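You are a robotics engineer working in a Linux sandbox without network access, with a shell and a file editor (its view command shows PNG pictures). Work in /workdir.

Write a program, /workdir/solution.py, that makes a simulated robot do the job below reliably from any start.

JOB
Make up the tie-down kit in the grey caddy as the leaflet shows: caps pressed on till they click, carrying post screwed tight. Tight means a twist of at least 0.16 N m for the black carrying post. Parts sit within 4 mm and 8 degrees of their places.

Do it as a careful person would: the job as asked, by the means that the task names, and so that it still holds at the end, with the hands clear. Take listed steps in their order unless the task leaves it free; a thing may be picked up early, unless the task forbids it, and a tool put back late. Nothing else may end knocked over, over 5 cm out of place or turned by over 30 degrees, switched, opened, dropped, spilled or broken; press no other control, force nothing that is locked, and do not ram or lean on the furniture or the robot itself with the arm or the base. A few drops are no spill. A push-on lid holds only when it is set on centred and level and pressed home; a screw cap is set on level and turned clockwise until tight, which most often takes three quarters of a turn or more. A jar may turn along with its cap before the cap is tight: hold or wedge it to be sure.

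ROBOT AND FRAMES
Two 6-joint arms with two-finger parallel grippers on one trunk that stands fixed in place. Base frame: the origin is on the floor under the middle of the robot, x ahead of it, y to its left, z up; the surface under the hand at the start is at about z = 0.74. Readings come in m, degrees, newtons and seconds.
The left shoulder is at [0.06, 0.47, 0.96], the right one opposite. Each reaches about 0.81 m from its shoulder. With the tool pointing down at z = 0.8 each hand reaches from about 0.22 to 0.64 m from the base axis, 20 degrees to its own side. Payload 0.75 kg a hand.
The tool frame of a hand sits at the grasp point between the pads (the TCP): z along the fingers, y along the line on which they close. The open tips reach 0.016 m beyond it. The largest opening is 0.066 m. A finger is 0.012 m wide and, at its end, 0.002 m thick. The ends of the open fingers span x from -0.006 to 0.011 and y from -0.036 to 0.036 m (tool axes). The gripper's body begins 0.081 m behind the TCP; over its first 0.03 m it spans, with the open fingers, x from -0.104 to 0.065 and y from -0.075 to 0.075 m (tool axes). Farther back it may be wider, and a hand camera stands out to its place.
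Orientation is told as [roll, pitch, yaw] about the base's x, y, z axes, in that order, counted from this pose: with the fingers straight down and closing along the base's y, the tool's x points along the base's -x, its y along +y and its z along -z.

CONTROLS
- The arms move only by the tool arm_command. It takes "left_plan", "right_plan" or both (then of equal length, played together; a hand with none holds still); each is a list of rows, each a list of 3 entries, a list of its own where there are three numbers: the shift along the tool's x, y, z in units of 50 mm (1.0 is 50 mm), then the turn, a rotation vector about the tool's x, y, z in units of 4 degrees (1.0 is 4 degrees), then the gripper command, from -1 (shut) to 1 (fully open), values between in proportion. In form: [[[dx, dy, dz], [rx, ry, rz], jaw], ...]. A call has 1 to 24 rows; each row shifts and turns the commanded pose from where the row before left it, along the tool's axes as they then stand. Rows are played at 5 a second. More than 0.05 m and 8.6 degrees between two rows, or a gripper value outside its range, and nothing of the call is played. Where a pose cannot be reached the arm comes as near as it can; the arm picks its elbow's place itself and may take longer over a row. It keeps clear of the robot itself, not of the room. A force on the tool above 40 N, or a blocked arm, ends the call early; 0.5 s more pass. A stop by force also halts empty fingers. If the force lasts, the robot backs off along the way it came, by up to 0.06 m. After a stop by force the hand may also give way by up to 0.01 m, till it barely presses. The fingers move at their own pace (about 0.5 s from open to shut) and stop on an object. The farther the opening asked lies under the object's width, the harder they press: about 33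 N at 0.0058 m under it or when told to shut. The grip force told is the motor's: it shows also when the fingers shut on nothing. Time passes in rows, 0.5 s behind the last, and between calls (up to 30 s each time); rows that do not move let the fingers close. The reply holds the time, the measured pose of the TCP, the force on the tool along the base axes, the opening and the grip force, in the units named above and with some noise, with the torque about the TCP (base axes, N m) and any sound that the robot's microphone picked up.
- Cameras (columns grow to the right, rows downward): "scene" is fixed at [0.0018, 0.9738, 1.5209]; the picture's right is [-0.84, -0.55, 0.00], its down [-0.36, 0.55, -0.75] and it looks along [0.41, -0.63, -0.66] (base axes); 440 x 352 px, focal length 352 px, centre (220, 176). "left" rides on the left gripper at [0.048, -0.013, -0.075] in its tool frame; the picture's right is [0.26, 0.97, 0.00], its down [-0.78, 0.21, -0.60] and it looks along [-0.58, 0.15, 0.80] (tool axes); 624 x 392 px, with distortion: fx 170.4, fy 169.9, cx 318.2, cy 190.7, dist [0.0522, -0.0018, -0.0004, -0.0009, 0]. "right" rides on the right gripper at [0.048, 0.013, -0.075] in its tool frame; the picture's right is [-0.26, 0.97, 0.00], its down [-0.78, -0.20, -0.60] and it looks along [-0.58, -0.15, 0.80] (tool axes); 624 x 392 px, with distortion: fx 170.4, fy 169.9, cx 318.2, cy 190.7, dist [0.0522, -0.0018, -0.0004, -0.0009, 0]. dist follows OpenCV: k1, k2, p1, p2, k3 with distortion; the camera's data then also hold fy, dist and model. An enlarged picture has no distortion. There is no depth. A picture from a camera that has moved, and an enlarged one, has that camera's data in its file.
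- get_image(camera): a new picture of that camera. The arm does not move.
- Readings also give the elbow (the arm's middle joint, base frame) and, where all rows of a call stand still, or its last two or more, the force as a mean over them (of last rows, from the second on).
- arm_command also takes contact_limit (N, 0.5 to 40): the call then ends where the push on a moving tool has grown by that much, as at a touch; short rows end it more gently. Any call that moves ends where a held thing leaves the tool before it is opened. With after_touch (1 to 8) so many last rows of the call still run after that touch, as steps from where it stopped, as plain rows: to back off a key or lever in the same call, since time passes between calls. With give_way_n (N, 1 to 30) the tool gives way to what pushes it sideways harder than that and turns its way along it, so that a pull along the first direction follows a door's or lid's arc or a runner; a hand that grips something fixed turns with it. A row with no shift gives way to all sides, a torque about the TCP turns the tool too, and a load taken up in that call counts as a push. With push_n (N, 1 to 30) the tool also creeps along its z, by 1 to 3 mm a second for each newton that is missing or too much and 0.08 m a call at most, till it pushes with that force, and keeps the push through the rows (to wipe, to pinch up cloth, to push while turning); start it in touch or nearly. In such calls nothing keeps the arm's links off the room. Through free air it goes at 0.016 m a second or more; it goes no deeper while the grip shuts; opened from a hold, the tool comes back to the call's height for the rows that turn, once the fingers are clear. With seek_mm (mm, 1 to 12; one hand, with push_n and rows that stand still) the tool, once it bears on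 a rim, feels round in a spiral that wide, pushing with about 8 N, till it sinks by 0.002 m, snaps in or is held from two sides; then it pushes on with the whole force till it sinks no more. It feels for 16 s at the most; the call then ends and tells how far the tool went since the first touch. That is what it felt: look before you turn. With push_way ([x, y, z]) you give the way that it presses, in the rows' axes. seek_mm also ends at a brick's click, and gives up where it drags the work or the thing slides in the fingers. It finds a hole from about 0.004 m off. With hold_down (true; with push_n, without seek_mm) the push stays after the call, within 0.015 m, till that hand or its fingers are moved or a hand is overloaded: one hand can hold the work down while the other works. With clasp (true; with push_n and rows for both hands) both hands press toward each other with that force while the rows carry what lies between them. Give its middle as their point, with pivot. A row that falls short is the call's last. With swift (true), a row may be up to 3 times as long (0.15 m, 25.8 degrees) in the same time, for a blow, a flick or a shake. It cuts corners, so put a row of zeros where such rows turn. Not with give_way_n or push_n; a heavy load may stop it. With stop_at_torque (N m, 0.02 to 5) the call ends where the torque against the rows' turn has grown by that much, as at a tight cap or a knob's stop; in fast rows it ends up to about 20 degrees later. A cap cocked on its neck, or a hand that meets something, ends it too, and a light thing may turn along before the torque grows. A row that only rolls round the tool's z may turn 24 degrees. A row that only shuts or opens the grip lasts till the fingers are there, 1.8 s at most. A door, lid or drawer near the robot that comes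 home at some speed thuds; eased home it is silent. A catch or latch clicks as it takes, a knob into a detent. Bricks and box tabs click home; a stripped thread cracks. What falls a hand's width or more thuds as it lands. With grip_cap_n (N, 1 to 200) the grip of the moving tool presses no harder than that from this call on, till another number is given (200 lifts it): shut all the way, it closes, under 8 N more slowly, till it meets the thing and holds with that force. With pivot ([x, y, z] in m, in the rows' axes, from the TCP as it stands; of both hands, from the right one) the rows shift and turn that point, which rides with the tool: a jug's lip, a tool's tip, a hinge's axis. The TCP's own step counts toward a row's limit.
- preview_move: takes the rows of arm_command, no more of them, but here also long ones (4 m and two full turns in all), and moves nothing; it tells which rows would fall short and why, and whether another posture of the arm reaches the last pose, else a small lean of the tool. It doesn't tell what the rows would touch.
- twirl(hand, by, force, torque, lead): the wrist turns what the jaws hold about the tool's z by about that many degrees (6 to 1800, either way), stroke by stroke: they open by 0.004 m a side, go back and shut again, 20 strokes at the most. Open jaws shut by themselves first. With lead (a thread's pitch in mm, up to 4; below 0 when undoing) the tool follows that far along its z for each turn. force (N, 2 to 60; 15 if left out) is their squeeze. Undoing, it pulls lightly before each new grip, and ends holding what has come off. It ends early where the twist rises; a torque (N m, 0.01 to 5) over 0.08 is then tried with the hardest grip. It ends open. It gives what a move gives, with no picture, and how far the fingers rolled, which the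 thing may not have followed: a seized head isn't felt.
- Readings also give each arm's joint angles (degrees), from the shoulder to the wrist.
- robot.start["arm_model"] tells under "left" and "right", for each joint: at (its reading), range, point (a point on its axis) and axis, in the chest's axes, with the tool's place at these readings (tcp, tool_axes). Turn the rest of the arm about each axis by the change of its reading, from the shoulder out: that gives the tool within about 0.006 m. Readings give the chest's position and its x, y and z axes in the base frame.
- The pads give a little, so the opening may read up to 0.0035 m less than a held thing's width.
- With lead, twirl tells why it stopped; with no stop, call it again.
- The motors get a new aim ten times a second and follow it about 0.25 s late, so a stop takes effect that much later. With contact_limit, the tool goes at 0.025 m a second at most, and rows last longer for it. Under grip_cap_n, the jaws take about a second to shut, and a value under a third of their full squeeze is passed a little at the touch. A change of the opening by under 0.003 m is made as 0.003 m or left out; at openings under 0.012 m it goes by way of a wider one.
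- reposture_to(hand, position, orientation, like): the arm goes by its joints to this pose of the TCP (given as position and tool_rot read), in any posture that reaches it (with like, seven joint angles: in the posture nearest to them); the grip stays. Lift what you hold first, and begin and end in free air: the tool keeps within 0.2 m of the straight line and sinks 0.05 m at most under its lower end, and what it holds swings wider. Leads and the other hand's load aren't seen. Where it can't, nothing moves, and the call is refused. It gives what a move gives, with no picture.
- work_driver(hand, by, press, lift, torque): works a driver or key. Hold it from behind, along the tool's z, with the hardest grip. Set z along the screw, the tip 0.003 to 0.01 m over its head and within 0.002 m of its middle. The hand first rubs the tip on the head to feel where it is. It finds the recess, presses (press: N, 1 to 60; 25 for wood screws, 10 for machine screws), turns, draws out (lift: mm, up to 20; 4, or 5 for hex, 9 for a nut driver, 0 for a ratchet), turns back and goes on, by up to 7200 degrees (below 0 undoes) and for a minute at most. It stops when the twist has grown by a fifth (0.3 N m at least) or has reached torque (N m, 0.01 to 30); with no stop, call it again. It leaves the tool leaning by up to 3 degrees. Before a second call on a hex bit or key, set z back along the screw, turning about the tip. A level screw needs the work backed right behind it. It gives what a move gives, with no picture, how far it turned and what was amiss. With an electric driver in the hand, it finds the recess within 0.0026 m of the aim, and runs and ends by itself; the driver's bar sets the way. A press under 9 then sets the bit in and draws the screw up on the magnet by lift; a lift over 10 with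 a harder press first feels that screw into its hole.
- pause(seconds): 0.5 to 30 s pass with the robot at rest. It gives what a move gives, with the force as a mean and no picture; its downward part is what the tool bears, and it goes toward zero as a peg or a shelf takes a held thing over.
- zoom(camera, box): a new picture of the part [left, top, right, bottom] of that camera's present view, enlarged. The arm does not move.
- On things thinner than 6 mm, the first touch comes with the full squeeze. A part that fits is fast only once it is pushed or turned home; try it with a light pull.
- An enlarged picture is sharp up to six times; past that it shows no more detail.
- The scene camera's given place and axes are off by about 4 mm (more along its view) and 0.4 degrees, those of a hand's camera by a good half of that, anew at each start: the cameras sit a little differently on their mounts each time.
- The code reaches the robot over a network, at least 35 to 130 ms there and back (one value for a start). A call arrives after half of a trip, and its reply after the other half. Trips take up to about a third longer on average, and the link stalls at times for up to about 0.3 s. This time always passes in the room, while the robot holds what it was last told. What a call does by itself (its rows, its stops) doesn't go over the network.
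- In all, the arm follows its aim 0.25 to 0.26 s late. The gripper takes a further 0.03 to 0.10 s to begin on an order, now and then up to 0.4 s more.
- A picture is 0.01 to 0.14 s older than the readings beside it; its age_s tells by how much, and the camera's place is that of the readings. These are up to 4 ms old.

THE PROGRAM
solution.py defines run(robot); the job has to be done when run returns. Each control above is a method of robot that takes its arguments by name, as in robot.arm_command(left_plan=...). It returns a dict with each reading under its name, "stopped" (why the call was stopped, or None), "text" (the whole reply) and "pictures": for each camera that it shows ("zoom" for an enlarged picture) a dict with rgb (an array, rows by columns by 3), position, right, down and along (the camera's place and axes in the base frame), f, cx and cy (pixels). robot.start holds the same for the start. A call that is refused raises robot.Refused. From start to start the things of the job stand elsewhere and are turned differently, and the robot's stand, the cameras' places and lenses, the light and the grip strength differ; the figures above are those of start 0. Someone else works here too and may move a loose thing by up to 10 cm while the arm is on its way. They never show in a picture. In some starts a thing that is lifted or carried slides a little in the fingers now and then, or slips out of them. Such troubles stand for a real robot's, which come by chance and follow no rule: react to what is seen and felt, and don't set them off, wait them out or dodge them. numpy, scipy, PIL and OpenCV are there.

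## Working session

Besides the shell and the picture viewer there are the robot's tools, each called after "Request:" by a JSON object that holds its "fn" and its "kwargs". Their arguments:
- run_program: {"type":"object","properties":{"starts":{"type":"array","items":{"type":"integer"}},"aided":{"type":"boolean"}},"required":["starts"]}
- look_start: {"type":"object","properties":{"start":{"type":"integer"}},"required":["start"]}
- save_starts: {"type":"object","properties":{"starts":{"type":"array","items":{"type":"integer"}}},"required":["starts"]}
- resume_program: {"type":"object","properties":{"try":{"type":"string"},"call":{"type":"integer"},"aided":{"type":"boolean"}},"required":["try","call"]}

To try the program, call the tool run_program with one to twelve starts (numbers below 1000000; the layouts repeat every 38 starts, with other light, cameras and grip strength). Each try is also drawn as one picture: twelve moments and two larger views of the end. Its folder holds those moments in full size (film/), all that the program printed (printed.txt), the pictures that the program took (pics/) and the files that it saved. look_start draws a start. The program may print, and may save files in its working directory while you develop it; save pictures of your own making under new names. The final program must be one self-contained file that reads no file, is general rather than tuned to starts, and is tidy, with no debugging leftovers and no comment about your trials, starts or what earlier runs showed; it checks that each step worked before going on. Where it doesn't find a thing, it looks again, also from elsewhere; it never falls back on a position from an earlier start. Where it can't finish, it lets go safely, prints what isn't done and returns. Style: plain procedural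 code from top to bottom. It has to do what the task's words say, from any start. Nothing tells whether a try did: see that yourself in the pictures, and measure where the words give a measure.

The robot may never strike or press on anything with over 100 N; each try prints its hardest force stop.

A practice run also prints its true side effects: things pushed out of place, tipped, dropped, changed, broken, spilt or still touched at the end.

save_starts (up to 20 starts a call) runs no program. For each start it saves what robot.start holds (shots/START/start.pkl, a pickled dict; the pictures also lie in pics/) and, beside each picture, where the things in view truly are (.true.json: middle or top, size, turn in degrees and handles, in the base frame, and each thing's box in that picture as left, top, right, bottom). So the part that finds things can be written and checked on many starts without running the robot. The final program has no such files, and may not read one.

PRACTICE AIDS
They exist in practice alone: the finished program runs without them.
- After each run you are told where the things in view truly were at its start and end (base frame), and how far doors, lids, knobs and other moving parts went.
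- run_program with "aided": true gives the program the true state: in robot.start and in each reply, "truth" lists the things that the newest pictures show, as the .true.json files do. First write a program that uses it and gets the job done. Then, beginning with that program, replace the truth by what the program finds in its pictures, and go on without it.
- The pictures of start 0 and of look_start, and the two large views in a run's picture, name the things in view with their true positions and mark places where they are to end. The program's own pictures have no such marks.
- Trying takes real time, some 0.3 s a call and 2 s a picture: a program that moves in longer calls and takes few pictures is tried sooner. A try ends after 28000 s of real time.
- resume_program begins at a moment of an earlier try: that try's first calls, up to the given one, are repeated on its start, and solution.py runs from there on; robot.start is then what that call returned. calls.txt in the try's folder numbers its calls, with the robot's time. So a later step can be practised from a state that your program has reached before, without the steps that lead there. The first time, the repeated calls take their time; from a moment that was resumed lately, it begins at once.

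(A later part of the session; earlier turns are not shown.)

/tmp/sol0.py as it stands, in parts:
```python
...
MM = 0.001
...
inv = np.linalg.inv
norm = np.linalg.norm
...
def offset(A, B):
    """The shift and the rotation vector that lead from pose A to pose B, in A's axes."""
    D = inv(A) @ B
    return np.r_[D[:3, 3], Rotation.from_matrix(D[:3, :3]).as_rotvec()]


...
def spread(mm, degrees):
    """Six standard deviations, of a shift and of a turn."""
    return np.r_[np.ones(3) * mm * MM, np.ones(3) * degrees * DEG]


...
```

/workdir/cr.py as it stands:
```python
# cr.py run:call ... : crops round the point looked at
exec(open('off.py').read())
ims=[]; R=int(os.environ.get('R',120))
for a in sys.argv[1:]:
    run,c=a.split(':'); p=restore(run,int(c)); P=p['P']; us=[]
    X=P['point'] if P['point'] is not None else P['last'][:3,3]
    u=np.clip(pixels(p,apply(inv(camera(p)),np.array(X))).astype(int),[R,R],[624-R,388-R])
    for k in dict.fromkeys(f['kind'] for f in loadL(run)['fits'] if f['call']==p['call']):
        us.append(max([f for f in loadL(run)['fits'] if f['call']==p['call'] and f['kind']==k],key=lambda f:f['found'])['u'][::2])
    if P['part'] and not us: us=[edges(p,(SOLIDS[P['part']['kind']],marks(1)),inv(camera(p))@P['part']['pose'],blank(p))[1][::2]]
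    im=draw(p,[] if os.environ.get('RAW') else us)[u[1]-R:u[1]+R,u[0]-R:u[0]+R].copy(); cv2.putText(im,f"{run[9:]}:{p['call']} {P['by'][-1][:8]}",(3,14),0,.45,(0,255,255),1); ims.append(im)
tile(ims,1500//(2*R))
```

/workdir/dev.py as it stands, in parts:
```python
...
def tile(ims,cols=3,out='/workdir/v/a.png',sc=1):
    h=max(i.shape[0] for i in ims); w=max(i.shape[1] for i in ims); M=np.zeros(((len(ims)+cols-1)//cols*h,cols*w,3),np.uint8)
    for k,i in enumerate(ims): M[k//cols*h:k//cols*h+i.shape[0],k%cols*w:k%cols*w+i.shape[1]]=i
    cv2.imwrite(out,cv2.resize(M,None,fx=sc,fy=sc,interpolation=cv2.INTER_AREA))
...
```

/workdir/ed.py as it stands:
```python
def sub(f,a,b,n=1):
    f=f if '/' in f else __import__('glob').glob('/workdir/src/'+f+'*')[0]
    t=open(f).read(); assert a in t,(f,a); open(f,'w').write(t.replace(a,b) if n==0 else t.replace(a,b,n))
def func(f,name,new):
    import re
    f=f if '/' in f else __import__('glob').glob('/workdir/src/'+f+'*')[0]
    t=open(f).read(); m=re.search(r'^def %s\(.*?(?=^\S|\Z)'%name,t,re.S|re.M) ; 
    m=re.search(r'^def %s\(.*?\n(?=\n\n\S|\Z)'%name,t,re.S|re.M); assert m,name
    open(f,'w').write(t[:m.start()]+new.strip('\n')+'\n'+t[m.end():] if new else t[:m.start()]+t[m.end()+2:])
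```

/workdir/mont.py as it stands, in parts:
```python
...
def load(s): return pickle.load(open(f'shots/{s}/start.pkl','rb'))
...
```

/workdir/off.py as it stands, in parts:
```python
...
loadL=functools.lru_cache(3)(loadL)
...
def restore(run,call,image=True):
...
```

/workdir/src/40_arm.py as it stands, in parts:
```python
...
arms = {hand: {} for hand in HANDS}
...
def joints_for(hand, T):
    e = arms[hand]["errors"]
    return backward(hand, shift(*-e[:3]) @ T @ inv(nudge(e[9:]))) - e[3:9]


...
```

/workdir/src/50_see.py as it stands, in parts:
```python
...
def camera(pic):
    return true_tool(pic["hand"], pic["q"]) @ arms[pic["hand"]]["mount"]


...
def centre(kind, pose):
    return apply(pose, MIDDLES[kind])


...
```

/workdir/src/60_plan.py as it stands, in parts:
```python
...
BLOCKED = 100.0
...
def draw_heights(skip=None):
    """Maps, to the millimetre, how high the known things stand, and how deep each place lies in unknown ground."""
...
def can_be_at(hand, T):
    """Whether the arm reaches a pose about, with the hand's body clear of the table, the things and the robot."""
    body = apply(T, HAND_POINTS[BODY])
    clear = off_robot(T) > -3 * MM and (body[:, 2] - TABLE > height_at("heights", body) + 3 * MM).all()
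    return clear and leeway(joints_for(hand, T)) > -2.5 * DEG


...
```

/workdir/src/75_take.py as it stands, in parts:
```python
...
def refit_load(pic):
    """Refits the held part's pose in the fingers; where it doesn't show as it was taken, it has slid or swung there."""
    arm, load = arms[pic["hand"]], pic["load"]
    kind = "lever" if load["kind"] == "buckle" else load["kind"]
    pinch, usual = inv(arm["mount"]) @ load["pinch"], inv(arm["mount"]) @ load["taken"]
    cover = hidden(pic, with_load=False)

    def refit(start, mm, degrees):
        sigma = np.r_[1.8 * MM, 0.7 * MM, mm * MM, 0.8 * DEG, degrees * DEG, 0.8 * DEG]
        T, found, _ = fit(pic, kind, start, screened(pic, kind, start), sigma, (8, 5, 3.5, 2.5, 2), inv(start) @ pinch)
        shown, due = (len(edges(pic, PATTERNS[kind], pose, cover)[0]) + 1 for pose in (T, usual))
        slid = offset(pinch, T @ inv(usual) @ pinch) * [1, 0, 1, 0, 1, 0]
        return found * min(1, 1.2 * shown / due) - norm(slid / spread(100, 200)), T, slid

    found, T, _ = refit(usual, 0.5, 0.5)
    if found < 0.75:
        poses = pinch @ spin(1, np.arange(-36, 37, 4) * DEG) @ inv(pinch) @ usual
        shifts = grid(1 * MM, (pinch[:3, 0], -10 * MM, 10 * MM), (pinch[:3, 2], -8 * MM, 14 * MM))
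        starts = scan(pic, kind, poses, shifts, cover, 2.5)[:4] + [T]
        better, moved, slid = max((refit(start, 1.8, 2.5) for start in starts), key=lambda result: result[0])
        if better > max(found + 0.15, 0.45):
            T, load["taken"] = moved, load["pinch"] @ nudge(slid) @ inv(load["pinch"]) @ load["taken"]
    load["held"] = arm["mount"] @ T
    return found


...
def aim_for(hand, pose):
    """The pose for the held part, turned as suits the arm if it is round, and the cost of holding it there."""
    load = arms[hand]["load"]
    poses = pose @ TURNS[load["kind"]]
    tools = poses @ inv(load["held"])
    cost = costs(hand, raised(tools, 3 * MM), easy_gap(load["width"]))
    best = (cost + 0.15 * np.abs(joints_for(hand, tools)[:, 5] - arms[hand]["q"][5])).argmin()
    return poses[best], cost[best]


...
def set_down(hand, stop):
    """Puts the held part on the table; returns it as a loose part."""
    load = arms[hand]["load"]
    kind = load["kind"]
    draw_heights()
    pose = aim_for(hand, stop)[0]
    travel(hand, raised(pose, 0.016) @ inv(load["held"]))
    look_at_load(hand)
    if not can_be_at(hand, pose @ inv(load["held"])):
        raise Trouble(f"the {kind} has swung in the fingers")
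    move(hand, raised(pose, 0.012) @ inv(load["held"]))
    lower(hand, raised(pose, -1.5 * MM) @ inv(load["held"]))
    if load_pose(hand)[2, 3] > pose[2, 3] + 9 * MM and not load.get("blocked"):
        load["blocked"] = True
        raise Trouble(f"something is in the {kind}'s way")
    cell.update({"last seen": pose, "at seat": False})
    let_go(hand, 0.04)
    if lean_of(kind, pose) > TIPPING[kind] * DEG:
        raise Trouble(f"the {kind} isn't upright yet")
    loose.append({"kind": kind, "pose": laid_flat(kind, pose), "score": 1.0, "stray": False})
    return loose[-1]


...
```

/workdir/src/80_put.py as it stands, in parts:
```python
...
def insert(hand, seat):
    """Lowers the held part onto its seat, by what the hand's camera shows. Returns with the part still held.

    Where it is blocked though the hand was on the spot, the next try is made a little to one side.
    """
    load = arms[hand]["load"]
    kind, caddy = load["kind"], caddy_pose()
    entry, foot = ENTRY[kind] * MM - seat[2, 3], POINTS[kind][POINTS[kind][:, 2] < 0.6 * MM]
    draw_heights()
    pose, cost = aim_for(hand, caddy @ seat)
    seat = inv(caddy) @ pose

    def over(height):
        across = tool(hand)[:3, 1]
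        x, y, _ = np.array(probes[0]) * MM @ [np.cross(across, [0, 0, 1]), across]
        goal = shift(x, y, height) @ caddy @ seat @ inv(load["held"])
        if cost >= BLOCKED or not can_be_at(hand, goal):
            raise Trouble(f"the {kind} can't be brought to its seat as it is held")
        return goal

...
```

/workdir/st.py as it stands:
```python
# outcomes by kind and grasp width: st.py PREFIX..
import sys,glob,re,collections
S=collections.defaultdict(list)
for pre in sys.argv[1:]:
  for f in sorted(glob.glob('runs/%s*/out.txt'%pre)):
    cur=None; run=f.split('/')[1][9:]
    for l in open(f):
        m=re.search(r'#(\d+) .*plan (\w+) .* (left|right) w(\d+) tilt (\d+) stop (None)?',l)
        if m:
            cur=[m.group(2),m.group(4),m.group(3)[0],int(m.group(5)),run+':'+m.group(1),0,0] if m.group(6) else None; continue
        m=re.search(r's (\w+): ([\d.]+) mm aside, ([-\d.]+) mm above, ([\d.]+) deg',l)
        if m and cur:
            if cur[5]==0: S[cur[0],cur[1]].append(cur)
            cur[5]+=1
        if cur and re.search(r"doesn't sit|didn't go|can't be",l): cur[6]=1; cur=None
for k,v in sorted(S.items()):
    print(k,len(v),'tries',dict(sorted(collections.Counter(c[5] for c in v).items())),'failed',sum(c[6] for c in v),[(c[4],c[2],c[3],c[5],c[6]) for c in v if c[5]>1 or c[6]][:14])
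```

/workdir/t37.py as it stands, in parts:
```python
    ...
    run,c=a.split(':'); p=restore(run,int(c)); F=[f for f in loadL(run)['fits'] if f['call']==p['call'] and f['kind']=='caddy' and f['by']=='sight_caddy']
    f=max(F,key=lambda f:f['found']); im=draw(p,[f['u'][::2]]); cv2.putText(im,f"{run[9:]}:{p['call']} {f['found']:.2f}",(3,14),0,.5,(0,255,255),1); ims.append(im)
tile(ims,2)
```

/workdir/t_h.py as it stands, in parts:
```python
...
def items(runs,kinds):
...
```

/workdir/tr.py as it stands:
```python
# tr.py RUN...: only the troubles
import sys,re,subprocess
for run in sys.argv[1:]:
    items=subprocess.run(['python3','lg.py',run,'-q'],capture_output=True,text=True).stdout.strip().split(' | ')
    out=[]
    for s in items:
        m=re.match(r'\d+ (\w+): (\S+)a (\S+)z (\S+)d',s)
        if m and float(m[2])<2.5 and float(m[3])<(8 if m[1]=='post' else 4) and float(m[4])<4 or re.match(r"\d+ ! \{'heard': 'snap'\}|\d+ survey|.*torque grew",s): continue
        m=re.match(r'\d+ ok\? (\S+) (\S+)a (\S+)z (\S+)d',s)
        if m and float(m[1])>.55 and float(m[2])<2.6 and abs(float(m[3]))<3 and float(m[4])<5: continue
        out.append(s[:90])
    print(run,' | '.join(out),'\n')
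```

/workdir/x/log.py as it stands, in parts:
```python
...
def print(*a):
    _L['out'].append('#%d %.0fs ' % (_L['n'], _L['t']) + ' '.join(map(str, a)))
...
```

```bash
cd /workdir && python3 st.py 025 026 028 | cut -c1-420
```

```text
('blue', '54') 54 tries {1: 52, 2: 2} failed 0 [('61:524', 'l', 28, 2, 0), ('52:431', 'l', 10, 2, 0)]
('buckle', '34') 117 tries {1: 106, 2: 7, 3: 2, 5: 1, 6: 1} failed 3 [('45:151', 'l', 10, 3, 0), ('52:128', 'l', 10, 5, 0), ('53:124', 'l', 1, 2, 0), ('58:203', 'l', 1, 2, 0), ('61:108', 'l', 10, 3, 0), ('77:115', 'l', 1, 2, 0), ('77:184', 'l', 20, 2, 0), ('103:228', 'l', 10, 2, 0), ('104:120', 'l', 10, 2, 0), ('104:187', 'l', 1, 1, 1), ('104:258', 'l', 1, 1, 1), ('107:197', 'l', 10, 6, 1), ('97:295', 'r', 20, 2, 0)]
('buckle', '46') 2 tries {1: 2} failed 0 []
('cap', '30') 54 tries {1: 54} failed 0 []
('guard', '4') 106 tries {1: 93, 2: 6, 3: 4, 4: 1, 6: 2} failed 3 [('45:690', 'l', 1, 3, 0), ('58:642', 'l', 10, 2, 0), ('60:708', 'l', 10, 2, 1), ('64:646', 'l', 10, 2, 0), ('101:714', 'r', 10, 3, 0), ('101:763', 'l', 10, 3, 0), ('45:717', 'l', 1, 4, 0), ('52:698', 'l', 1, 1, 1), ('52:751', 'l', 1, 2, 0), ('64:563', 'l', 1, 6, 0), ('97:719', 'l', 1, 2, 0), ('109:653', 'l', 35, 1, 1), ('109:731', 'l', 10, 6, 0), ('97
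('hook', '28') 6 tries {1: 5, 3: 1} failed 2 [('45:410', 'l', 28, 3, 1), ('45:419', 'l', 28, 1, 1)]
('hook', '44') 10 tries {1: 9, 3: 1} failed 1 [('60:333', 'l', 20, 3, 0), ('108:388', 'l', 35, 1, 1)]
('hook', '8') 98 tries {1: 97, 2: 1} failed 0 [('107:713', 'l', 10, 2, 0)]
('post', '40') 23 tries {1: 23} failed 0 []
('yellow', '54') 54 tries {1: 54} failed 0 []
```

```bash
cd /workdir && python3 tr.py 028_start107 028_start108 028_start104 028_start109 | cut -c1-3800
```

```text
028_start107 120 ! {'stopped in row 4 (left hand)': 'the held thing left the tool | 121 left arm was stopped in row 4 (left hand): the held thing left the tool | 136 stray? buckle 0.76 [356 -84 747 ] lean 1 out [] | 162 buckle: 2.1a 4.3z 0.6d | 212 buckle: 1.0a 7.1z 0.9d | 221 buckle: 1.5a 6.6z 1.4d | 233 buckle: 1.1a 6.8z 1.2d | 245 buckle: 0.3a 6.8z 1.0d | 257 buckle: 3.8a 17z 1.9d | 267 buckle: 4.9a 17z 1.0d | 268 buckle didn't go onto its seat | 359 buckle: 0.8a 6.2z 1.1d | 406 buckle: 1.2a 6.2z 0.6d | 518 grip missed the hook | 533 stray? hook 0.72 [550 -311 743] lean 1 out [([554, -0.311 744], -69, 0)] | 545 grip missed the hook | 560 stray? hook 0.72 [550 -311 743] lean 1 out [([554, -0.311 744], -69, 0)] | 594 ! {'stopped in row 4 (left hand)': 'the held thing left the tool | 595 left arm was stopped in row 4 (left hand): the held thing left the tool | 610 stray? hook 0.71 [237 9.4 743] lean 1 out [([243 012 744], -160, 0)] | 621 ! {'stopped in row 8 (left hand)': 'the held thing left the tool | 622 left arm was stopped in row 8 (left hand): the held thing left the tool | 637 stray? hook 0.85 [273 42 753] lean 15 out [([278 043 758], -140, 20)] | 641 ok? 0.85 1.4a -7.2z 1.5d | 646 grip missed the hook | 661 stray? hook 0.82 [272 41 753] lean 15 out [([278 043 758], -140, 20)] | 728 hook: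 2.0a 7.1z 0.3d | 790 blue: 3.9a 2.1z 0.0d | 794 ok? 0.66 2.6a 2.3z 0.4d | 975 guard: 0.9a 4.0z 0.7d | 1009 guard isn't where it was | 1048 ok? 0.45 0.9a -2.5z 1.6d | 1048 no way to take the post to its place | 1194 The kit is made up. 

028_start108 298 hook isn't where it was | 313 stray? hook 0.83 [266 -61 743] lean 1 out [([265, -0.061 744], 119, 0)] | 404 hook: 7.9a 6.7z 11d | 407 hook can't be brought to its seat as it is held | 579 ok? 0.96 0.2a 3.5z 0.5d | 614 ok? 0.92 0.1a 3.1z 0.2d | 710 ok? 0.89 0.6a -3.0z 0.5d | 741 post isn't where it was | 829 post isn't where it was | 849 post isn't where it was | 931 stray? post 0.59 [395 8.9 758] lean 90 out [] | 931 stray? post 0.53 [394 4.4 758] lean 90 out [] | 942 post isn't where it was | 1024 stray? post 0.54 [403 14 780] lean 60 out [] | 1024 stray? post 0.54 [396 5.9 758] lean 90 out [] | 1034 grip missed the post | 1049 stray? post 0.77 [397 8.5 758] lean 90 out [] | 1117 stray? post 0.47 [397 9.1 758] lean 90 out [] | 1117 stray? post 0.52 [403 16 780] lean 60 out [] | 1128 grip missed the post | 1143 stray? post 0.76 [398 6.7 758] lean 90 out [] | 1211 stray? post 0.58 [396 8.3 758] lean 90 out [] | 1332 The kit is made up. 

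028_start104 141 buckle: 6.4a 17z 1.4d | 154 buckle: 1.0a 4.9z 0.3d | 206 ok? 0.78 2.0a -3.7z 4.6d | 206 buckle doesn't sit on its seat | 227 ok? 0.67 3.0a -2.3z 2.3d | 229 ok? 0.70 3.0a -2.6z 2.6d | 278 ok? 0.77 2.6a -4.0z 3.9d | 278 buckle doesn't sit on its seat | 517 blue: 2.6a 1.8z 0.1d | 631 ok? 0.89 0.3a 3.0z 0.1d | 675 ok? 0.82 0.7a 3.5z 0.5d | 740 guard: 0.3a 5.7z 1.0d | 900 The kit is made up. 

028_start109 134 buckle: 0.3a 1.3z 4.2d | 208 buckle: 1.0a 0.8z 5.1d | 395 ! {'stopped in row 6 (right hand)': 'the held thing left the tool | 396 right arm was stopped in row 6 (right hand): the held thing left the tool | 411 stray? hook 0.58 [530 -46 753 ] lean 1 out [([534, -0.044 744], -152, 0)] | 421 ! {'stopped in row 8 (right hand)': 'the held thing left the tool | 422 right arm was stopped in row 8 (right hand): the held thing left the tool | 437 stray? hook 0.58 [456 -14 757] lean 1 out [([462, -0.009 744], -162, 0)] | 672 guard: 4.5a 19z 1.9d | 675 guard can't be brought to its seat as it is held | 745 guard: 5.3a -0.7z 2.9d | 752 guard: 4.6a -0.6z 2.2d | 764 guard: 11a 19z 2.2d | 775 guard: 5.3a -0.7z 2.9d | 788 guard: 3.1a 13z 2.6d | 796 guard: 3.3a 3.6z 0.2d | 800 ok? 0.77 3.5a -0.9z 0.8d | 978 The kit is made up. 
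```

```bash
cd /workdir && sed -n 1,60p runs/028_start107/out.txt | cut -c1-220; (ulimit -v 3000000; R=150 timeout 500 python3 cr.py 028_start107:207 028_start107:212 028_start107:221 028_start107:233 028_start107:245 028_start107:257 028_start107:359 028_start107:406 028_start107:415 028_start107:162)
```

```text
#108 129s survey [404.8 149.6 -89.7] blue(415,552|0.76) blue(703,454|0.70) buckle(236,-256|0.89) buckle(357,-84|0.84) buckle(346,-194|0.83) buckle(448,-71|0.82) cap(464,374|0.85) cap(391,381|0.83) guard(526,546|0.79) gua
#108 129s    left [ 1.4  1.6  2.4  1.1 -0.   0.5 -3.1  1.5 -0.8 -0.4 -0.2 -0.3  0.1 -0.3 -0. ] [ 0.8  0.2 -4.2]
#108 129s    right [-1.4 -1.6 -0.1  0.3  0.   0.  -0.4  0.2  1.1  0.2 -0.7  0.5 -0.  -0.2  0. ] [-2.4  1.5  1.6]
#108 129s   plan buckle [357.  -83.8 747. ]  cost 2.0 left w34 tilt 20 stop None
#115 174s   plan buckle [354.9 -85.1 747. ]  cost 2.0 left w34 tilt 20 stop None
#120 182s    ! arm_command {'stopped in row 4 (left hand)': 'the held thing left the tool; the commanded pose is now the measured one'} 
#121 183s the left arm was stopped in row 4 (left hand): the held thing left the tool; the commanded pose is now the measured one
#136 200s   stray? buckle 0.76 [356.8 -84.8 747. ] lean 1 out []
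#136 200s   stray? buckle 0.43 [318.9   2.  775.8] lean 75 in []
#136 200s   plan buckle [357.8 -86.5 747. ]  cost 2.1 left w34 tilt 20 stop None
#140 231s   plan buckle [356.8 -87.5 747. ]  cost 2.1 left w34 tilt 20 stop None
#153 251s    held moved [ 2.4 -0.2 -6.  -0.1 -6.7  0.3] [0.67, 0.91, 0.91, 0.9, 0.9, 0.8]
#162 260s buckle: 2.1 mm aside, 4.3 mm above, 0.6 degrees off its seat
#166 266s    let go: found 0.80 1.9 mm aside, -1.6 mm above, 1.1 degrees
#166 266s   plan buckle [448.2 -71.  747. ]  cost 2.9 left w34 tilt 28 stop None
#170 275s   plan buckle [445.7 -70.  747. ]  cost 3.3 right w34 tilt 1 stop [236.   8.]
#177 292s   plan buckle [447.1 -70.2 747. ]  cost 3.0 right w34 tilt 1 stop [236.   8.]
#190 313s   plan buckle [236.   8. 747.]  cost 0.2 left w34 tilt 10 stop None
#197 329s   plan buckle [233.3   4.9 747. ]  cost 0.2 left w34 tilt 10 stop None
#212 349s    held moved [ 1.1 -1.2 -6.1  0.6 -0.8 -0.2] [0.69, 0.59, 0.97, 0.75, 0.7, 0.93]
#212 349s buckle: 1.0 mm aside, 7.1 mm above, 0.9 degrees off its seat
#221 358s buckle: 1.5 mm aside, 6.6 mm above, 1.4 degrees off its seat
#233 370s buckle: 1.1 mm aside, 6.8 mm above, 1.2 degrees off its seat
#245 382s buckle: 0.3 mm aside, 6.8 mm above, 1.0 degrees off its seat
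#257 394s buckle: 3.8 mm aside, 17.6 mm above, 1.9 degrees off its seat
#267 403s buckle: 4.9 mm aside, 17.2 mm above, 1.0 degrees off its seat
#268 404s the buckle didn't go onto its seat
#292 445s   plan buckle [248.  60. 747.]  cost 0.0 left w34 tilt 1 stop None
#296 452s   plan buckle [251.2  57.8 747. ]  cost 0.0 left w34 tilt 1 stop None
#313 472s buckle: 1.0 mm aside, -0.2 mm above, 0.5 degrees off its seat
#317 477s    let go: found 0.81 0.7 mm aside, -0.9 mm above, 0.8 degrees
#317 477s   plan buckle [ 346. -204.  747.]  cost 2.9 right w34 tilt 1 stop [236.   8.]
#323 493s   plan buckle [ 346.1 -194.4  747. ]  cost 2.9 right w34 tilt 1 stop [236.   8.]
#338 520s   plan buckle [236.   8. 747.]  cost 0.2 left w34 tilt 10 stop None
#345 536s   plan buckle [234.2   7.3 747. ]  cost 0.2 left w34 tilt 10 stop None
#359 554s    held moved [ 1.1 -1.  -5.3  0.  -1.1 -0.2] [0.67, 0.9, 0.98, 0.96, 1.0, 0.99]
#359 554s buckle: 0.8 mm aside, 6.2 mm above, 1.1 degrees off its seat
#363 559s    let go: found 0.93 0.4 mm aside, -1.3 mm above, 1.1 degrees
#363 559s   plan buckle [ 232.1 -263.2  747. ]  cost 1.7 right w34 tilt 20 stop None
#369 571s   plan buckle [ 236.1 -254.7  747. ]  cost 3.5 right w34 tilt 20 stop [236.   8.]
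#378 587s    held moved [ 2.1 -0.7 -4.3 -1.4 -1.  -1.9] [0.74, 0.76, 0.83, 0.92, 0.89, 0.86]
#383 595s   plan buckle [236.   8. 747.]  cost 0.2 left w34 tilt 10 stop None
#391 611s   plan buckle [239.6   9.7 747. ]  cost 0.2 left w34 tilt 10 stop None
#406 630s    held moved [ 1.  -1.  -5.  -0.  -0.6 -0.2] [0.68, 0.99, 0.99, 0.98, 0.97, 0.98]
#406 630s buckle: 1.2 mm aside, 6.2 mm above, 0.6 degrees off its seat
#410 635s    let go: found 0.94 0.7 mm aside, -1.6 mm above, 0.9 degrees
#410 635s   plan hook [ 428.5 -177.6  743.9]  cost 3.1 right w8 tilt 1 stop [236.   8.]
#416 660s   plan hook [ 429.1 -174.8  744. ]  cost 3.1 right w8 tilt 1 stop [236.   8.]
#432 687s   plan hook [236.2   8.1 744. ]  cost 0.3 left w8 tilt 10 stop None
#439 703s   plan hook [235.6   7.5 744. ]  cost 0.3 left w8 tilt 10 stop None
#453 723s hook: 1.3 mm aside, 1.3 mm above, 0.1 degrees off its seat
#457 728s    let go: found 0.90 1.0 mm aside, 1.0 mm above, 0.9 degrees
#457 728s   plan hook [ 461.5 -378.   743.9]  cost 3.1 right w8 tilt 10 stop [236.   8.]
#463 749s   plan hook [ 462.1 -378.4  744. ]  cost 3.1 right w8 tilt 10 stop [236.   8.]
#478 778s   plan hook [236.2   8.1 744. ]  cost 0.4 left w8 tilt 10 stop None
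#484 791s   plan hook [237.1   7.9 744. ]  cost 0.4 left w8 tilt 10 stop None
#499 812s hook: 1.0 mm aside, 1.6 mm above, 0.5 degrees off its seat
#503 817s    let go: found 0.95 0.8 mm aside, 1.2 mm above, 1.0 degrees
#503 817s   plan hook [ 553.1 -312.5  743.9]  cost 3.1 right w8 tilt 10 stop [236.   8.]
#509 837s   plan hook [ 551.4 -311.2  744. ]  cost 3.1 right w8 tilt 10 stop [236.   8.]
```

View /workdir/v/a.png

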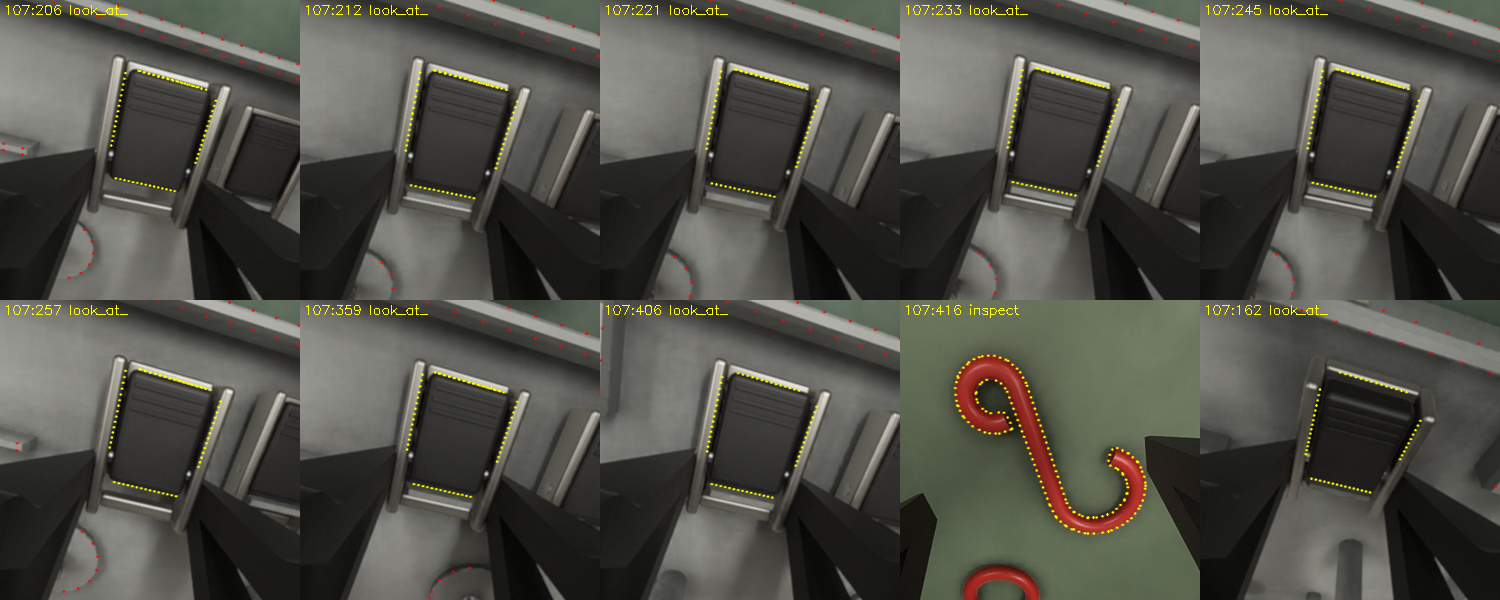

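```bash
cd /workdir && grep -H "held moved" runs/02[568]*/out.txt | sed 's/runs.//; s/_start/:/; s/.out.txt//' | python3 -c "
import sys,re
for l in sys.stdin:
    v=[float(x) for x in re.search(r'moved \[(.*?)\]',l)[1].split()]
    if v[2]<-2.5: print(l.strip()[:130])
" | wc -l;  cat > t57.py <<'EOF'
exec(open('off.py').read())
import glob,collections
np.set_printoptions(precision=1,suppress=True,linewidth=200)
S=collections.defaultdict(list)
for d in sorted(glob.glob('runs/02[568]*')):
    run=os.path.basename(d); L=loadL(run)
    for c,k,dd,f in L.get('held',[]):
        if dd[2]<-2.8: S[k].append('%s:%d %s %.2f>%.2f'%(run[9:],c,dd[[0,2,4]],f[0],max(f)))
        S[k+' n'].append(1)
for k,v in S.items(): print(k,len(v), '' if k.endswith(' n') else ' | '.join(v))
EOF
(ulimit -v 3000000; timeout 500 python3 t57.py)
```

```text
29
buckle n 364 
hook n 321 
blue n 114 
yellow n 108 
cap n 108 
guard n 382 
post n 161 
buckle 26 52:143 [ 1. -3. -5.] 0.65>0.87 | 52:152 [ 1.8 -3.7 -1.4] 0.75>0.98 | 53:151 [-0.  -4.4 -0.4] 0.60>0.88 | 56:253 [ 2.5 -3.2  0.4] 0.65>0.93 | 57:161 [-0.4 -7.1 -4.3] 0.75>0.96 | 60:122 [ 0.3 -4.9 -5.2] 0.71>0.92 | 60:146 [ 2.1 -5.4 -7.4] 0.73>0.95 | 60:174 [ 1.5 -3.5 -0.9] 0.72>0.97 | 61:119 [ 2.6 -5.2 -5. ] 0.70>0.90 | 52:274 [ 2.6 -4.6  0.4] 0.67>0.95 | 88:204 [ 1.1 -5.2 -5.7] 0.68>0.89 | 90:197 [ 0.7 -6.1 -6. ] 0.71>0.90 | 90:288 [ 0.3 -6.5 -5.3] 0.70>0.96 | 103:172 [ 2.6 -3.1  1.6] 0.68>0.97 | 104:131 [ 1.8 -4.3 -6.3] 0.74>0.97 | 105:256 [ 0.  -3.   1.9] 0.68>1.00 | 106:148 [ 0.4 -4.6 -3.6] 0.69>0.95 | 107:153 [ 2.4 -6.  -6.7] 0.67>0.91 | 107:212 [ 1.1 -6.1 -0.8] 0.69>0.97 | 107:359 [ 1.1 -5.3 -1.1] 0.67>1.00 | 107:378 [ 2.1 -4.3 -1. ] 0.74>0.92 | 107:406 [ 1.  -5.  -0.6] 0.68>0.99 | 109:158 [ 2.6 -4.5 -5. ] 0.74>0.96 | 80:156 [-1.4 -3.1 -7. ] 0.65>0.88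 | 97:198 [-1.1 -5.2  0.5] 0.72>0.97 | 97:313 [ 4.5 -4.3 -6.8] 0.61>0.94
guard 1 60:776 [  4.6  -4.  -25.9] 0.50>0.97
blue 1 101:548 [ 2.4 -4.8 -0.1] 0.69>0.69
```

```bash
cd /workdir && cat t54.py; cat vl.py | head -60
```

```text
# held part vs truth relative to the caddy, before and after the descent: t54.py kind PREFIX..
exec(open('off.py').read())
import glob,re
np.set_printoptions(precision=1,suppress=True,linewidth=200)
kind=sys.argv[1]; rows=[]
for pre in sys.argv[2:]:
  for d in sorted(glob.glob('runs/'+pre+'*')):
    run=os.path.basename(d); L=loadL(run); txt=open(d+'/out.txt').read()
    res={int(m.group(1)):tuple(map(float,m.groups()[1:])) for m in re.finditer(r'#(\d+) \d+s %s: ([\d.]+) mm aside, ([-\d.]+) mm above, ([\d.]+)'%kind,txt)}
    cs=[c for c,P in L['pics'].items() if P['by'][-1]=='look_at_load' and 'caddy_below' in P['by'] and P['load'] and P['load']['kind']==kind]
    for a,b in zip(cs,cs[1:]):
        if b not in res or a in res: continue
        F=[f for f in L['fits'] if f['call']==a]; tr=F[0]['truth']
        fc=[f for f in F if f['kind']=='caddy']; fg=[f for f in F if f['kind']!='caddy']
        nxt=L['pics'][b]; mount=nxt['mount']
        G=inv(mount)@nxt['load']['held']; C=fc[-1]['T']; E=inv(C)@G
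        tc=[t for t in tr if 'caddy' in t['name']]; W=F[0]['C']@G
        tg=[t for t in tr if kind in t['name'] and norm(np.array(t['centre'])-centre(kind,W))<.025]
        if not tc or not tg: continue
        Ct=flat(*tc[0]['centre'][:2],TABLE,tc[0]['yaw']*DEG); Ct=Ct@spin(2,0)
        # caddy yaw is known to a degree only: take it from the estimate's own mean offset
        e=centre(kind,E)-apply(inv(Ct),np.array(tg[0]['centre']))
        Tl=inv(C)@inv(mount); ax=np.cross(Tl[:3,1],[0,0,-1.]); ax/=norm(ax); ay=Tl[:3,1]
        camside=np.sign((inv(C)[:3,3]-Tl[:3,3])@ax); ax*=camside
        corner=np.sign((E[:3,3]-Tl[:3,3])@ax)
        seat=min([s for k,s in SEATS if k==kind],key=lambda s:apart(s,E)); out=seat[:3,0]+seat[:3,1]
        rows.append((run[9:]+':%d'%a,e@ax*np.sign(out@ax)/MM,e@ay*np.sign(out@ay)/MM,e[2]/MM,np.sign(out@ax),tg[0]['tilt'],np.arccos(E[2,2])/DEG,max(f['found'] for f in fg),res[b][1]>5))
R=np.array([r[1:] for r in rows],float)
for s in (1,-1):
    k=R[:,3]==s
    if k.any(): print('corner toward camera' if s>0 else 'corner away',k.sum(),'fail',R[k,-1].sum(),'median',np.median(R[k,:7],0),'sd',R[k,:3].std(0))
for r in rows:
    if r[-1]: print(r[0],np.array(r[1:],float))
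# vl.py run calls...   : overlay of the fits of these calls
import sys
exec(open('/workdir/dev.py').read())
import json
def loadL(run):
    return pickle.load(open(f'/workdir/runs/{run}/L.pkl','rb'))
def picof(run,L,call):
    fs=sorted(glob.glob(f'/workdir/runs/{run}/pics/*_zoom.png'),key=lambda f:int(os.path.basename(f).split('_')[0]))
    zc=[i+1 for i,c in enumerate(L['calls']) if c[0]=='zoom']
    f=fs[zc.index(call)]
    p=dict(L['calls'][call-1][2]['pictures']['zoom']); p['rgb']=cv2.imread(f)[...,::-1].copy(); p['smooth']=cv2.GaussianBlur(p['rgb'].astype(np.float32),(0,0),.7)
    return p
if __name__=='__main__':
    os.system('rm -f /workdir/v/a.png'); run=sys.argv[1]; L=loadL(run); ims=[]
    raw='raw' in sys.argv; args=[a for a in sys.argv[2:] if a!='raw']
    calls=[]
    zc=[i+1 for i,c in enumerate(L['calls']) if c[0]=='zoom']
    for a in args:
        if '-' in a: lo,hi=map(int,a.split('-')); calls+=[c for c in zc if lo<=c<=hi]
        else: calls.append(min(zc,key=lambda c:abs(c-int(a))))
    for c in calls:
        fs=[f for f in L['fits'] if f['call']==c]
        fs=[max([f for f in fs if f['kind']==k],key=lambda f:f['found']) for k in dict.fromkeys(f['kind'] for f in fs)]
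        ims.append(draw(picof(run,L,c),[] if raw else [f['u'] for f in fs],txt=f'#{c} '+' '.join('%s %.2f'%(f['kind'],f['found']) for f in fs)))
    tile(ims,2 if len(ims)<=4 else 3,sc=1 if len(ims)<=4 else .75)
```

```bash
cd /workdir && cat > e.py <<'EOF'
from ed import *
sub('75','''        return found * min(1, 1.2 * shown / due) - norm(slid / spread(100, 200)), T, slid
''','''        unlikely = norm(slid / spread(100, 200)) + max(0, -slid[2] - 1.5 * MM) / (10 * MM)
        return found * min(1, 1.2 * shown / due) - unlikely, T, slid
''')
sub('75','(pinch[:3, 2], -8 * MM, 14 * MM)','(pinch[:3, 2], -3 * MM, 14 * MM)')
EOF
PYTHONPATH=. python3 e.py; cat > t58.py <<'EOF'
# refit held buckles: old vs new vs truth
exec(open('off.py').read())
import glob,collections
np.set_printoptions(precision=1,suppress=True,linewidth=200)
kind=sys.argv[1]; R=[]
for pre in sys.argv[2:]:
  for d in sorted(glob.glob('runs/'+pre+'*')):
    run=os.path.basename(d); L=loadL(run); taken=None; H={c:dd for c,k,dd,f in L.get('held',[]) if k==kind}
    for c,P in L['pics'].items():
        if not P['load']: taken=None
        if c not in H: continue
        if taken is None: taken=P['load']['taken']
        if H[c][2]>-2.8: continue
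        p=restore(run,c); p['load']['taken']=taken; draw_heights(); 
        F=[f for f in L['fits'] if f['call']==c and f['kind']!='caddy']; old=max(F,key=lambda f:f['found'])['T']; tr=F[0]['truth']
        refit_load(p); new=inv(arms[p['hand']]['mount'])@p['load']['held']; C=camera(p)
        t=[np.array(t['centre']) for t in tr if kind in t['name'] and norm(np.array(t['centre'])-centre(kind,C@new))<.02]
        if not t: print(run[9:],c,'no truth'); continue
        eo,en=[(centre(kind,C@T)-t[0])/MM for T in (old,new)]; R.append(np.r_[eo,en]); print(run[9:],c,eo,en,offset(p['load']['pinch'],p['load']['taken']@inv(taken)@p['load']['pinch'])/spread(1,1))
print(np.abs(R).mean(0))
EOF
(ulimit -v 3000000; timeout 550 python3 t58.py buckle 025 026 028)
```

```text
52 143 [ 3.6 15.1  4.3] [ 4.1 11.4  0.3] [ 0.  0.  0. -0. -0.  0.]
52 152 [ 2.8 14.7  5.9] [ 4.1 10.5  0.3] [ 0.  0.  0. -0. -0.  0.]
53 151 [10.  -6.3  4.2] [12.6 -5.3 -0.1] [-2.5 -0.  -0.4 -0.   3.2 -0. ]
56 253 [-4.3  3.6  4. ] [-4.2  3.5  3.2] [ 2.   0.  -2.2 -0.   5.  -0. ]
57 161 no truth
60 122 [-10.7   2.    2.4] [-8.5  2.3 -0.8] [-1.6  0.  -0.5 -0.   4.6 -0. ]
60 146 [-12.4   2.1   2.4] [-10.1   2.4  -0.3] [ 0. -0. -0.  0. -0. -0.]
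60 174 [-7.9  3.6  3.1] [-8.6  3.7  0.2] [ 0.  0.  0. -0. -0. -0.]
61 119 [ 4.6 -4.9  1.9] [ 6.8 -4.5 -0.7] [-0.  0.  0. -0. -0.  0.]
52 274 [-2.3  4.3  3.3] [-2.   0.8  0.6] [-0.  0.  0. -0. -0.  0.]
88 204 [-6.9  5.   3. ] [-6.5  5.4  0.6] [ 0.  0.  0.  0. -0.  0.]
90 197 [-2.4 -3.5  3.7] [-2.  -3.8  0.6] [-0. -0.  0.  0. -0. -0.]
90 288 [-2.6  1.9  4.2] [-2.3  1.1  0.6] [ 0. -0.  0. -0. -0.  0.]
103 172 [-0.6  2.5  3.4] [-0.6  2.4  2.5] [ 1.9 -0.  -1.7 -0.   6.3 -0. ]
104 131 [-2.8  3.3  2.8] [-0.8  3.4  0.5] [-0.  0.  0.  0.  0. -0.]
105 256 no truth
106 148 [-2.3 -5.5  2.9] [-2.2 -4.9 -0.5] [-0. -0. -0. -0.  0. -0.]
107 153 no truth
107 212 [-5.9 -2.5  6.9] [-6.  -0.8  0.2] [-0. -0.  0. -0.  0.  0.]
107 359 [-5.3 -1.9  5.8] [-5.3 -0.5 -0.2] [ 0.  0.  0.  0. -0.  0.]
107 378 [-5.4 -1.2  3.3] [-6.4 -1.4 -0.3] [ 0. -0. -0. -0. -0.  0.]
107 406 [-4.9 -2.5  5.2] [-5.1 -1.2  0.2] [ 0.  0. -0. -0.  0.  0.]
109 158 [-3.   0.4  1.3] [-0.9  0.6 -0.9] [ 0.  0. -0.  0. -0. -0.]
80 156 no truth
97 198 [0.1 3.2 3.9] [-1.9  3.4 -0.2] [ 0. -0.  0.  0. -0. -0.]
97 313 [-1.4  3.6  0.9] [-1.1  3.7  0.5] [ 0.  0.  0.  0. -0. -0.]
[4.6 4.2 3.6 4.6 3.5 0.6]
```

```bash
cd /workdir && cat > e.py <<'EOF'
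from ed import *
sub('80','if cost >= BLOCKED or not can_be_at(hand, goal):','if not can_be_at(hand, goal):')
sub('80','''    pose, cost = aim_for(hand, caddy @ seat)
    seat = inv(caddy) @ pose
''','''    seat = inv(caddy) @ aim_for(hand, caddy @ seat)
''')
sub('75','''    """The pose for the held part, turned as suits the arm if it is round, and the cost of holding it there."""''','''    """The pose for the held part, turned as suits the arm if it is round."""''')
sub('75','''    best = (cost + 0.15 * np.abs(joints_for(hand, tools)[:, 5] - arms[hand]["q"][5])).argmin()
    return poses[best], cost[best]
''','''    return poses[(cost + 0.15 * np.abs(joints_for(hand, tools)[:, 5] - arms[hand]["q"][5])).argmin()]
''')
sub('75','aim_for(hand, stop)[0]','aim_for(hand, stop)')
EOF
PYTHONPATH=. python3 e.py; cat > cc.py <<'EOF'
# cc.py run lo hi : the calls with readings
import sys,pickle,numpy as np
np.set_printoptions(precision=1,suppress=True,linewidth=200)
L=pickle.load(open('runs/%s/L.pkl'%sys.argv[1],'rb')); G={g['call']:g for g in L['lag']}
for n in range(int(sys.argv[2]),int(sys.argv[3])+1):
    name,k,r=L['calls'][n-1]
    if name=='zoom': print(n,'zoom',k['camera']); continue
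    h=k.get('hand') or ('left' if 'left_plan' in k else 'right')
    print(n,name[:5],h,len(k.get(h+'_plan',[])),G[n]['by'] if n in G else '',np.array(r[h+'_position'])*1000,np.array(r[h+'_tool_rot']),'F',np.array(r[h+'_force']),'gap %.1f'%(r[h+'_finger_gap']*1000),(r['stopped'] or '')[:40], (G[n]['q']-G[n]['goal'])*57.3 if n in G else '')
EOF
python3 cc.py 028_start107 509 519;  python3 cc.py 028_start107 537 545; python3 cc.py 028_start107 563 575; grep -h "plan hook" runs/028_start107/out.txt | sed -n 9,18p; grep -c "grip missed" runs/02[568]*/out.txt | grep -v ":0"
```

```text
509 zoom right
510 arm_c right 4 grip [ 553.3 -299.1  787.5] [-1.3  9.1 83. ] F [-1.6  1.2 15.7] gap 21.6  [ 0.2 -1.1 -0.3 -0.1 -0.1  0.6]
511 arm_c right 5 align [ 555.8 -298.5  786.4] [-2.2  8.7 82.8] F [-7.7 -2.  18.9] gap 21.6  [ 0.1 -2.1 -0.1 -0.2 -0.3  0.7]
512 arm_c right 2 align [ 555.8 -298.5  786.4] [-2.2  8.7 82.8] F [-7.  -0.6 20.7] gap 21.6  [ 0.1 -2.1 -0.1 -0.2 -0.2  0.7]
513 arm_c right 2 align [ 556.1 -298.4  786.2] [-2.3  8.7 82.8] F [-0.1  1.3 25.7] gap 21.6  [ 0.2 -2.1 -0.1 -0.2 -0.3  0.8]
514 arm_c right 7 lower [ 555.9 -298.5  786.4] [-2.2  8.8 82.8] F [-4.7 -1.2 22.1] gap 21.6  [ 0.2 -2.1 -0.2 -0.2 -0.1  0.8]
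515 arm_c right 7  [ 556.  -298.7  786.9] [-2.2  8.8 83. ] F [-3.  -0.6  1.4] gap 21.6 stopped in row 7 (right hand): the force 
516 repos right 0 lower [ 556.1 -298.6  786.8] [-2.2  8.8 82.9] F [0.1 0.3 5.2] gap 21.6  [ 0.2 -2.1 -0.2 -0.3 -0.   0.6]
517 arm_c right 3 grip [ 556.2 -298.6  786.7] [-2.2  8.8 82.9] F [-0.3 -0.3  7.5] gap 0.0  [-0.  0. -0.  0.  0. -0.]
518 arm_c right 2 grip [ 556.3 -298.6  786.9] [-2.2  8.8 82.9] F [2.7 1.3 1. ] gap 21.0  [-0. -0. -0.  0.  0. -0.]
519 repos right 0  [ 556.3 -298.6  786.8] [-2.3  8.8 82.9] F [-0.7 -1.4  5.9] gap 21.0  
537 zoom right
538 arm_c right 2 grip [ 553.1 -298.4  787.5] [-1.1  9.1 83.3] F [-1.7  0.9 15.8] gap 20.6  [ 0.2 -0.9 -0.6  0.   0.2  0.3]
539 arm_c right 5 align [ 556.5 -298.3  786.1] [-2.1  8.7 83.3] F [-6.7 -0.6 22.6] gap 20.6  [ 0.1 -1.9 -0.4 -0.1 -0.2  0.1]
540 arm_c right 2 align [ 556.6 -298.3  786.1] [-2.1  8.7 83.3] F [-3.9  1.9 24. ] gap 20.6  [ 0.1 -1.9 -0.4 -0.1 -0.1  0.1]
541 arm_c right 2 align [ 556.6 -298.3  786. ] [-2.2  8.7 83.3] F [-7.9 -0.7 24.4] gap 20.6  [ 0.1 -2.  -0.3 -0.2 -0.2  0.2]
542 arm_c right 7 lower [ 557.  -298.2  785.6] [-2.4  8.5 83.3] F [-2.4  1.7 27.1] gap 20.6  [ 0.1 -2.1 -0.1 -0.1 -0.6  0.1]
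543 arm_c right 7 lower [ 556.5 -298.4  786.1] [-2.2  8.7 83.4] F [-9.4 -1.8 23.3] gap 20.6  [ 0.1 -2.1 -0.3 -0.2 -0.2  0.1]
544 arm_c right 3 grip [ 556.7 -298.4  786. ] [-2.2  8.7 83.4] F [-4.8  0.4 27. ] gap 0.0  [-0.   0.  -0.1  0.   0.  -0. ]
545 arm_c right 2 grip [ 556.7 -298.4  786. ] [-2.2  8.7 83.4] F [-5.4  1.1 26.9] gap 21.0  [0. 0. 0. 0. 0. 0.]
563 arm_c right 1 take [ 544.7 -298.9  793.1] [ 1.2 10.2 82.9] F [1.2 0.  2.8] gap 66.0  [ 0.  -0.   0.1 -0.  -0.1  0. ]
564 zoom right
565 arm_c right 2 grip [ 544.3 -303.2  766. ] [ 1.4 10.2 83.9] F [1.6 0.  1.2] gap 21.4  [-0.   1.2 -0.1  0.2  0.2 -0.3]
566 arm_c right 2 align [ 546.7 -303.7  764.4] [ 0.6 10.  83.4] F [ 7.3  3.  -2.3] gap 21.4  [-0.1  0.3  0.1  0.1  0.2  0.1]
567 arm_c right 2 align [ 545.  -303.4  757.3] [ 0.9 10.2 83.7] F [-1.6  0.3  1.5] gap 21.4  [ 0.   0.7  0.2 -0.   0.   0. ]
568 arm_c right 2 align [ 546.4 -303.4  756. ] [ 0.7 10.2 83.4] F [-13.1  -5.   10.5] gap 20.4  [-0.   0.2 -0.1 -0.   0.7  0.2]
569 arm_c right 2 lower [ 548.7 -302.7  756. ] [ 0.3  9.8 84. ] F [ 7.3  2.  -1.7] gap 21.6  [-0.1  0.2 -0.2  0.   0.1 -0.5]
570 arm_c right 3 grip [ 548.6 -302.3  756.2] [ 0.3  9.7 83.9] F [5.9 1.9 0.7] gap 6.8  [ 0.  -0.   0.   0.1 -0.   0.1]
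571 arm_c right 4 take [ 545.9 -304.1  769.9] [ 0.8 10.2 83.7] F [ 2.   0.4 -3.7] gap 6.8  [-0.1  0.3  0.1 -0.   0.3 -0.1]
572 arm_c right 24  [275.6 -18.2 786.9] [-0.1 10.6  1.6] F [-4.2 -5.9  1.2] gap 6.8  
573 arm_c right 7 set_down [247.2  14.1 767.1] [ 0.  10.3 -7.3] F [0.8 1.5 1.7] gap 6.8  [ 0.1  0.6  0.1 -0.2 -0.3  0. ]
574 repos right 0  [247.2  14.1 766.8] [ 0.  10.2 -7.3] F [0.5 0.6 3. ] gap 6.8  
575 arm_c right 1 look_at_load [246.7  13.8 766.5] [ 0.  10.3 -7.3] F [1.3 1.1 2.8] gap 6.8  [ 0.  -0.   0.1  0.1 -0.1 -0.1]
#503 817s   plan hook [ 553.1 -312.5  743.9]  cost 3.1 right w8 tilt 10 stop [236.   8.]
#509 837s   plan hook [ 551.4 -311.2  744. ]  cost 3.1 right w8 tilt 10 stop [236.   8.]
#533 877s   plan hook [ 551.1 -311.6  743.9]  cost 3.1 right w8 tilt 10 stop [236.   8.]
#537 903s   plan hook [ 551.3 -311.2  744. ]  cost 3.1 right w8 tilt 10 stop [236.   8.]
#560 940s   plan hook [ 550.5 -311.6  743.9]  cost 3.1 right w8 tilt 10 stop [236.   8.]
#564 966s   plan hook [ 551.1 -311.1  744. ]  cost 3.1 right w8 tilt 10 stop [236.   8.]
#582 997s   plan hook [236.2   8.1 744. ]  cost 0.3 left w8 tilt 10 stop None
#589 1011s   plan hook [236.8  10.  744. ]  cost 0.3 left w8 tilt 10 stop None
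#610 1040s   plan hook [237.5   9.9 743.9]  cost 0.3 left w8 tilt 10 stop None
#614 1063s   plan hook [237.2   9.7 744. ]  cost 0.3 left w8 tilt 10 stop None
runs/025_start52/out.txt:1
runs/025_start58/out.txt:1
runs/025_start61/out.txt:1
runs/026_start101/out.txt:1
runs/026_start45/out.txt:1
runs/026_start77/out.txt:1
runs/026_start97/out.txt:8
runs/028_start107/out.txt:3
runs/028_start108/out.txt:2
runs/028_start80/out.txt:5
```

```bash
cd /workdir && ls runs/028_start107 runs/028_start107/film | head -40; cat > t59.py <<'EOF'
exec(open('off.py').read())
ims=[]
for a in sys.argv[1:]:
    run,c=a.split(':'); p=restore(run,int(c)); im=p['rgb'][...,::-1].copy(); cv2.putText(im,f"{run[9:]}:{p['call']}",(3,14),0,.5,(0,255,255),1); ims.append(im)
ims.append(cv2.resize(cv2.imread(glob.glob('runs/%s/pics/*scene.png'%run)[0]),(624,388)) if glob.glob('runs/%s/pics/*scene.png'%run) else ims[0])
tile(ims,2)
EOF
(ulimit -v 3000000; timeout 550 python3 t59.py 028_start107:509 028_start107:524 028_start107:528)
```

```text
runs/028_start107:
L.pkl
calls.txt
film
film.png
map108.png
out.txt
pics
printed.txt
solution.py

runs/028_start107/film:
00_0s.png
01_56s.png
02_94s.png
03_183s.png
04_327s.png
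05_500s.png
06_693s.png
07_971s.png
08_1199s.png
09_1486s.png
10_1736s.png
11_2067s.png
```

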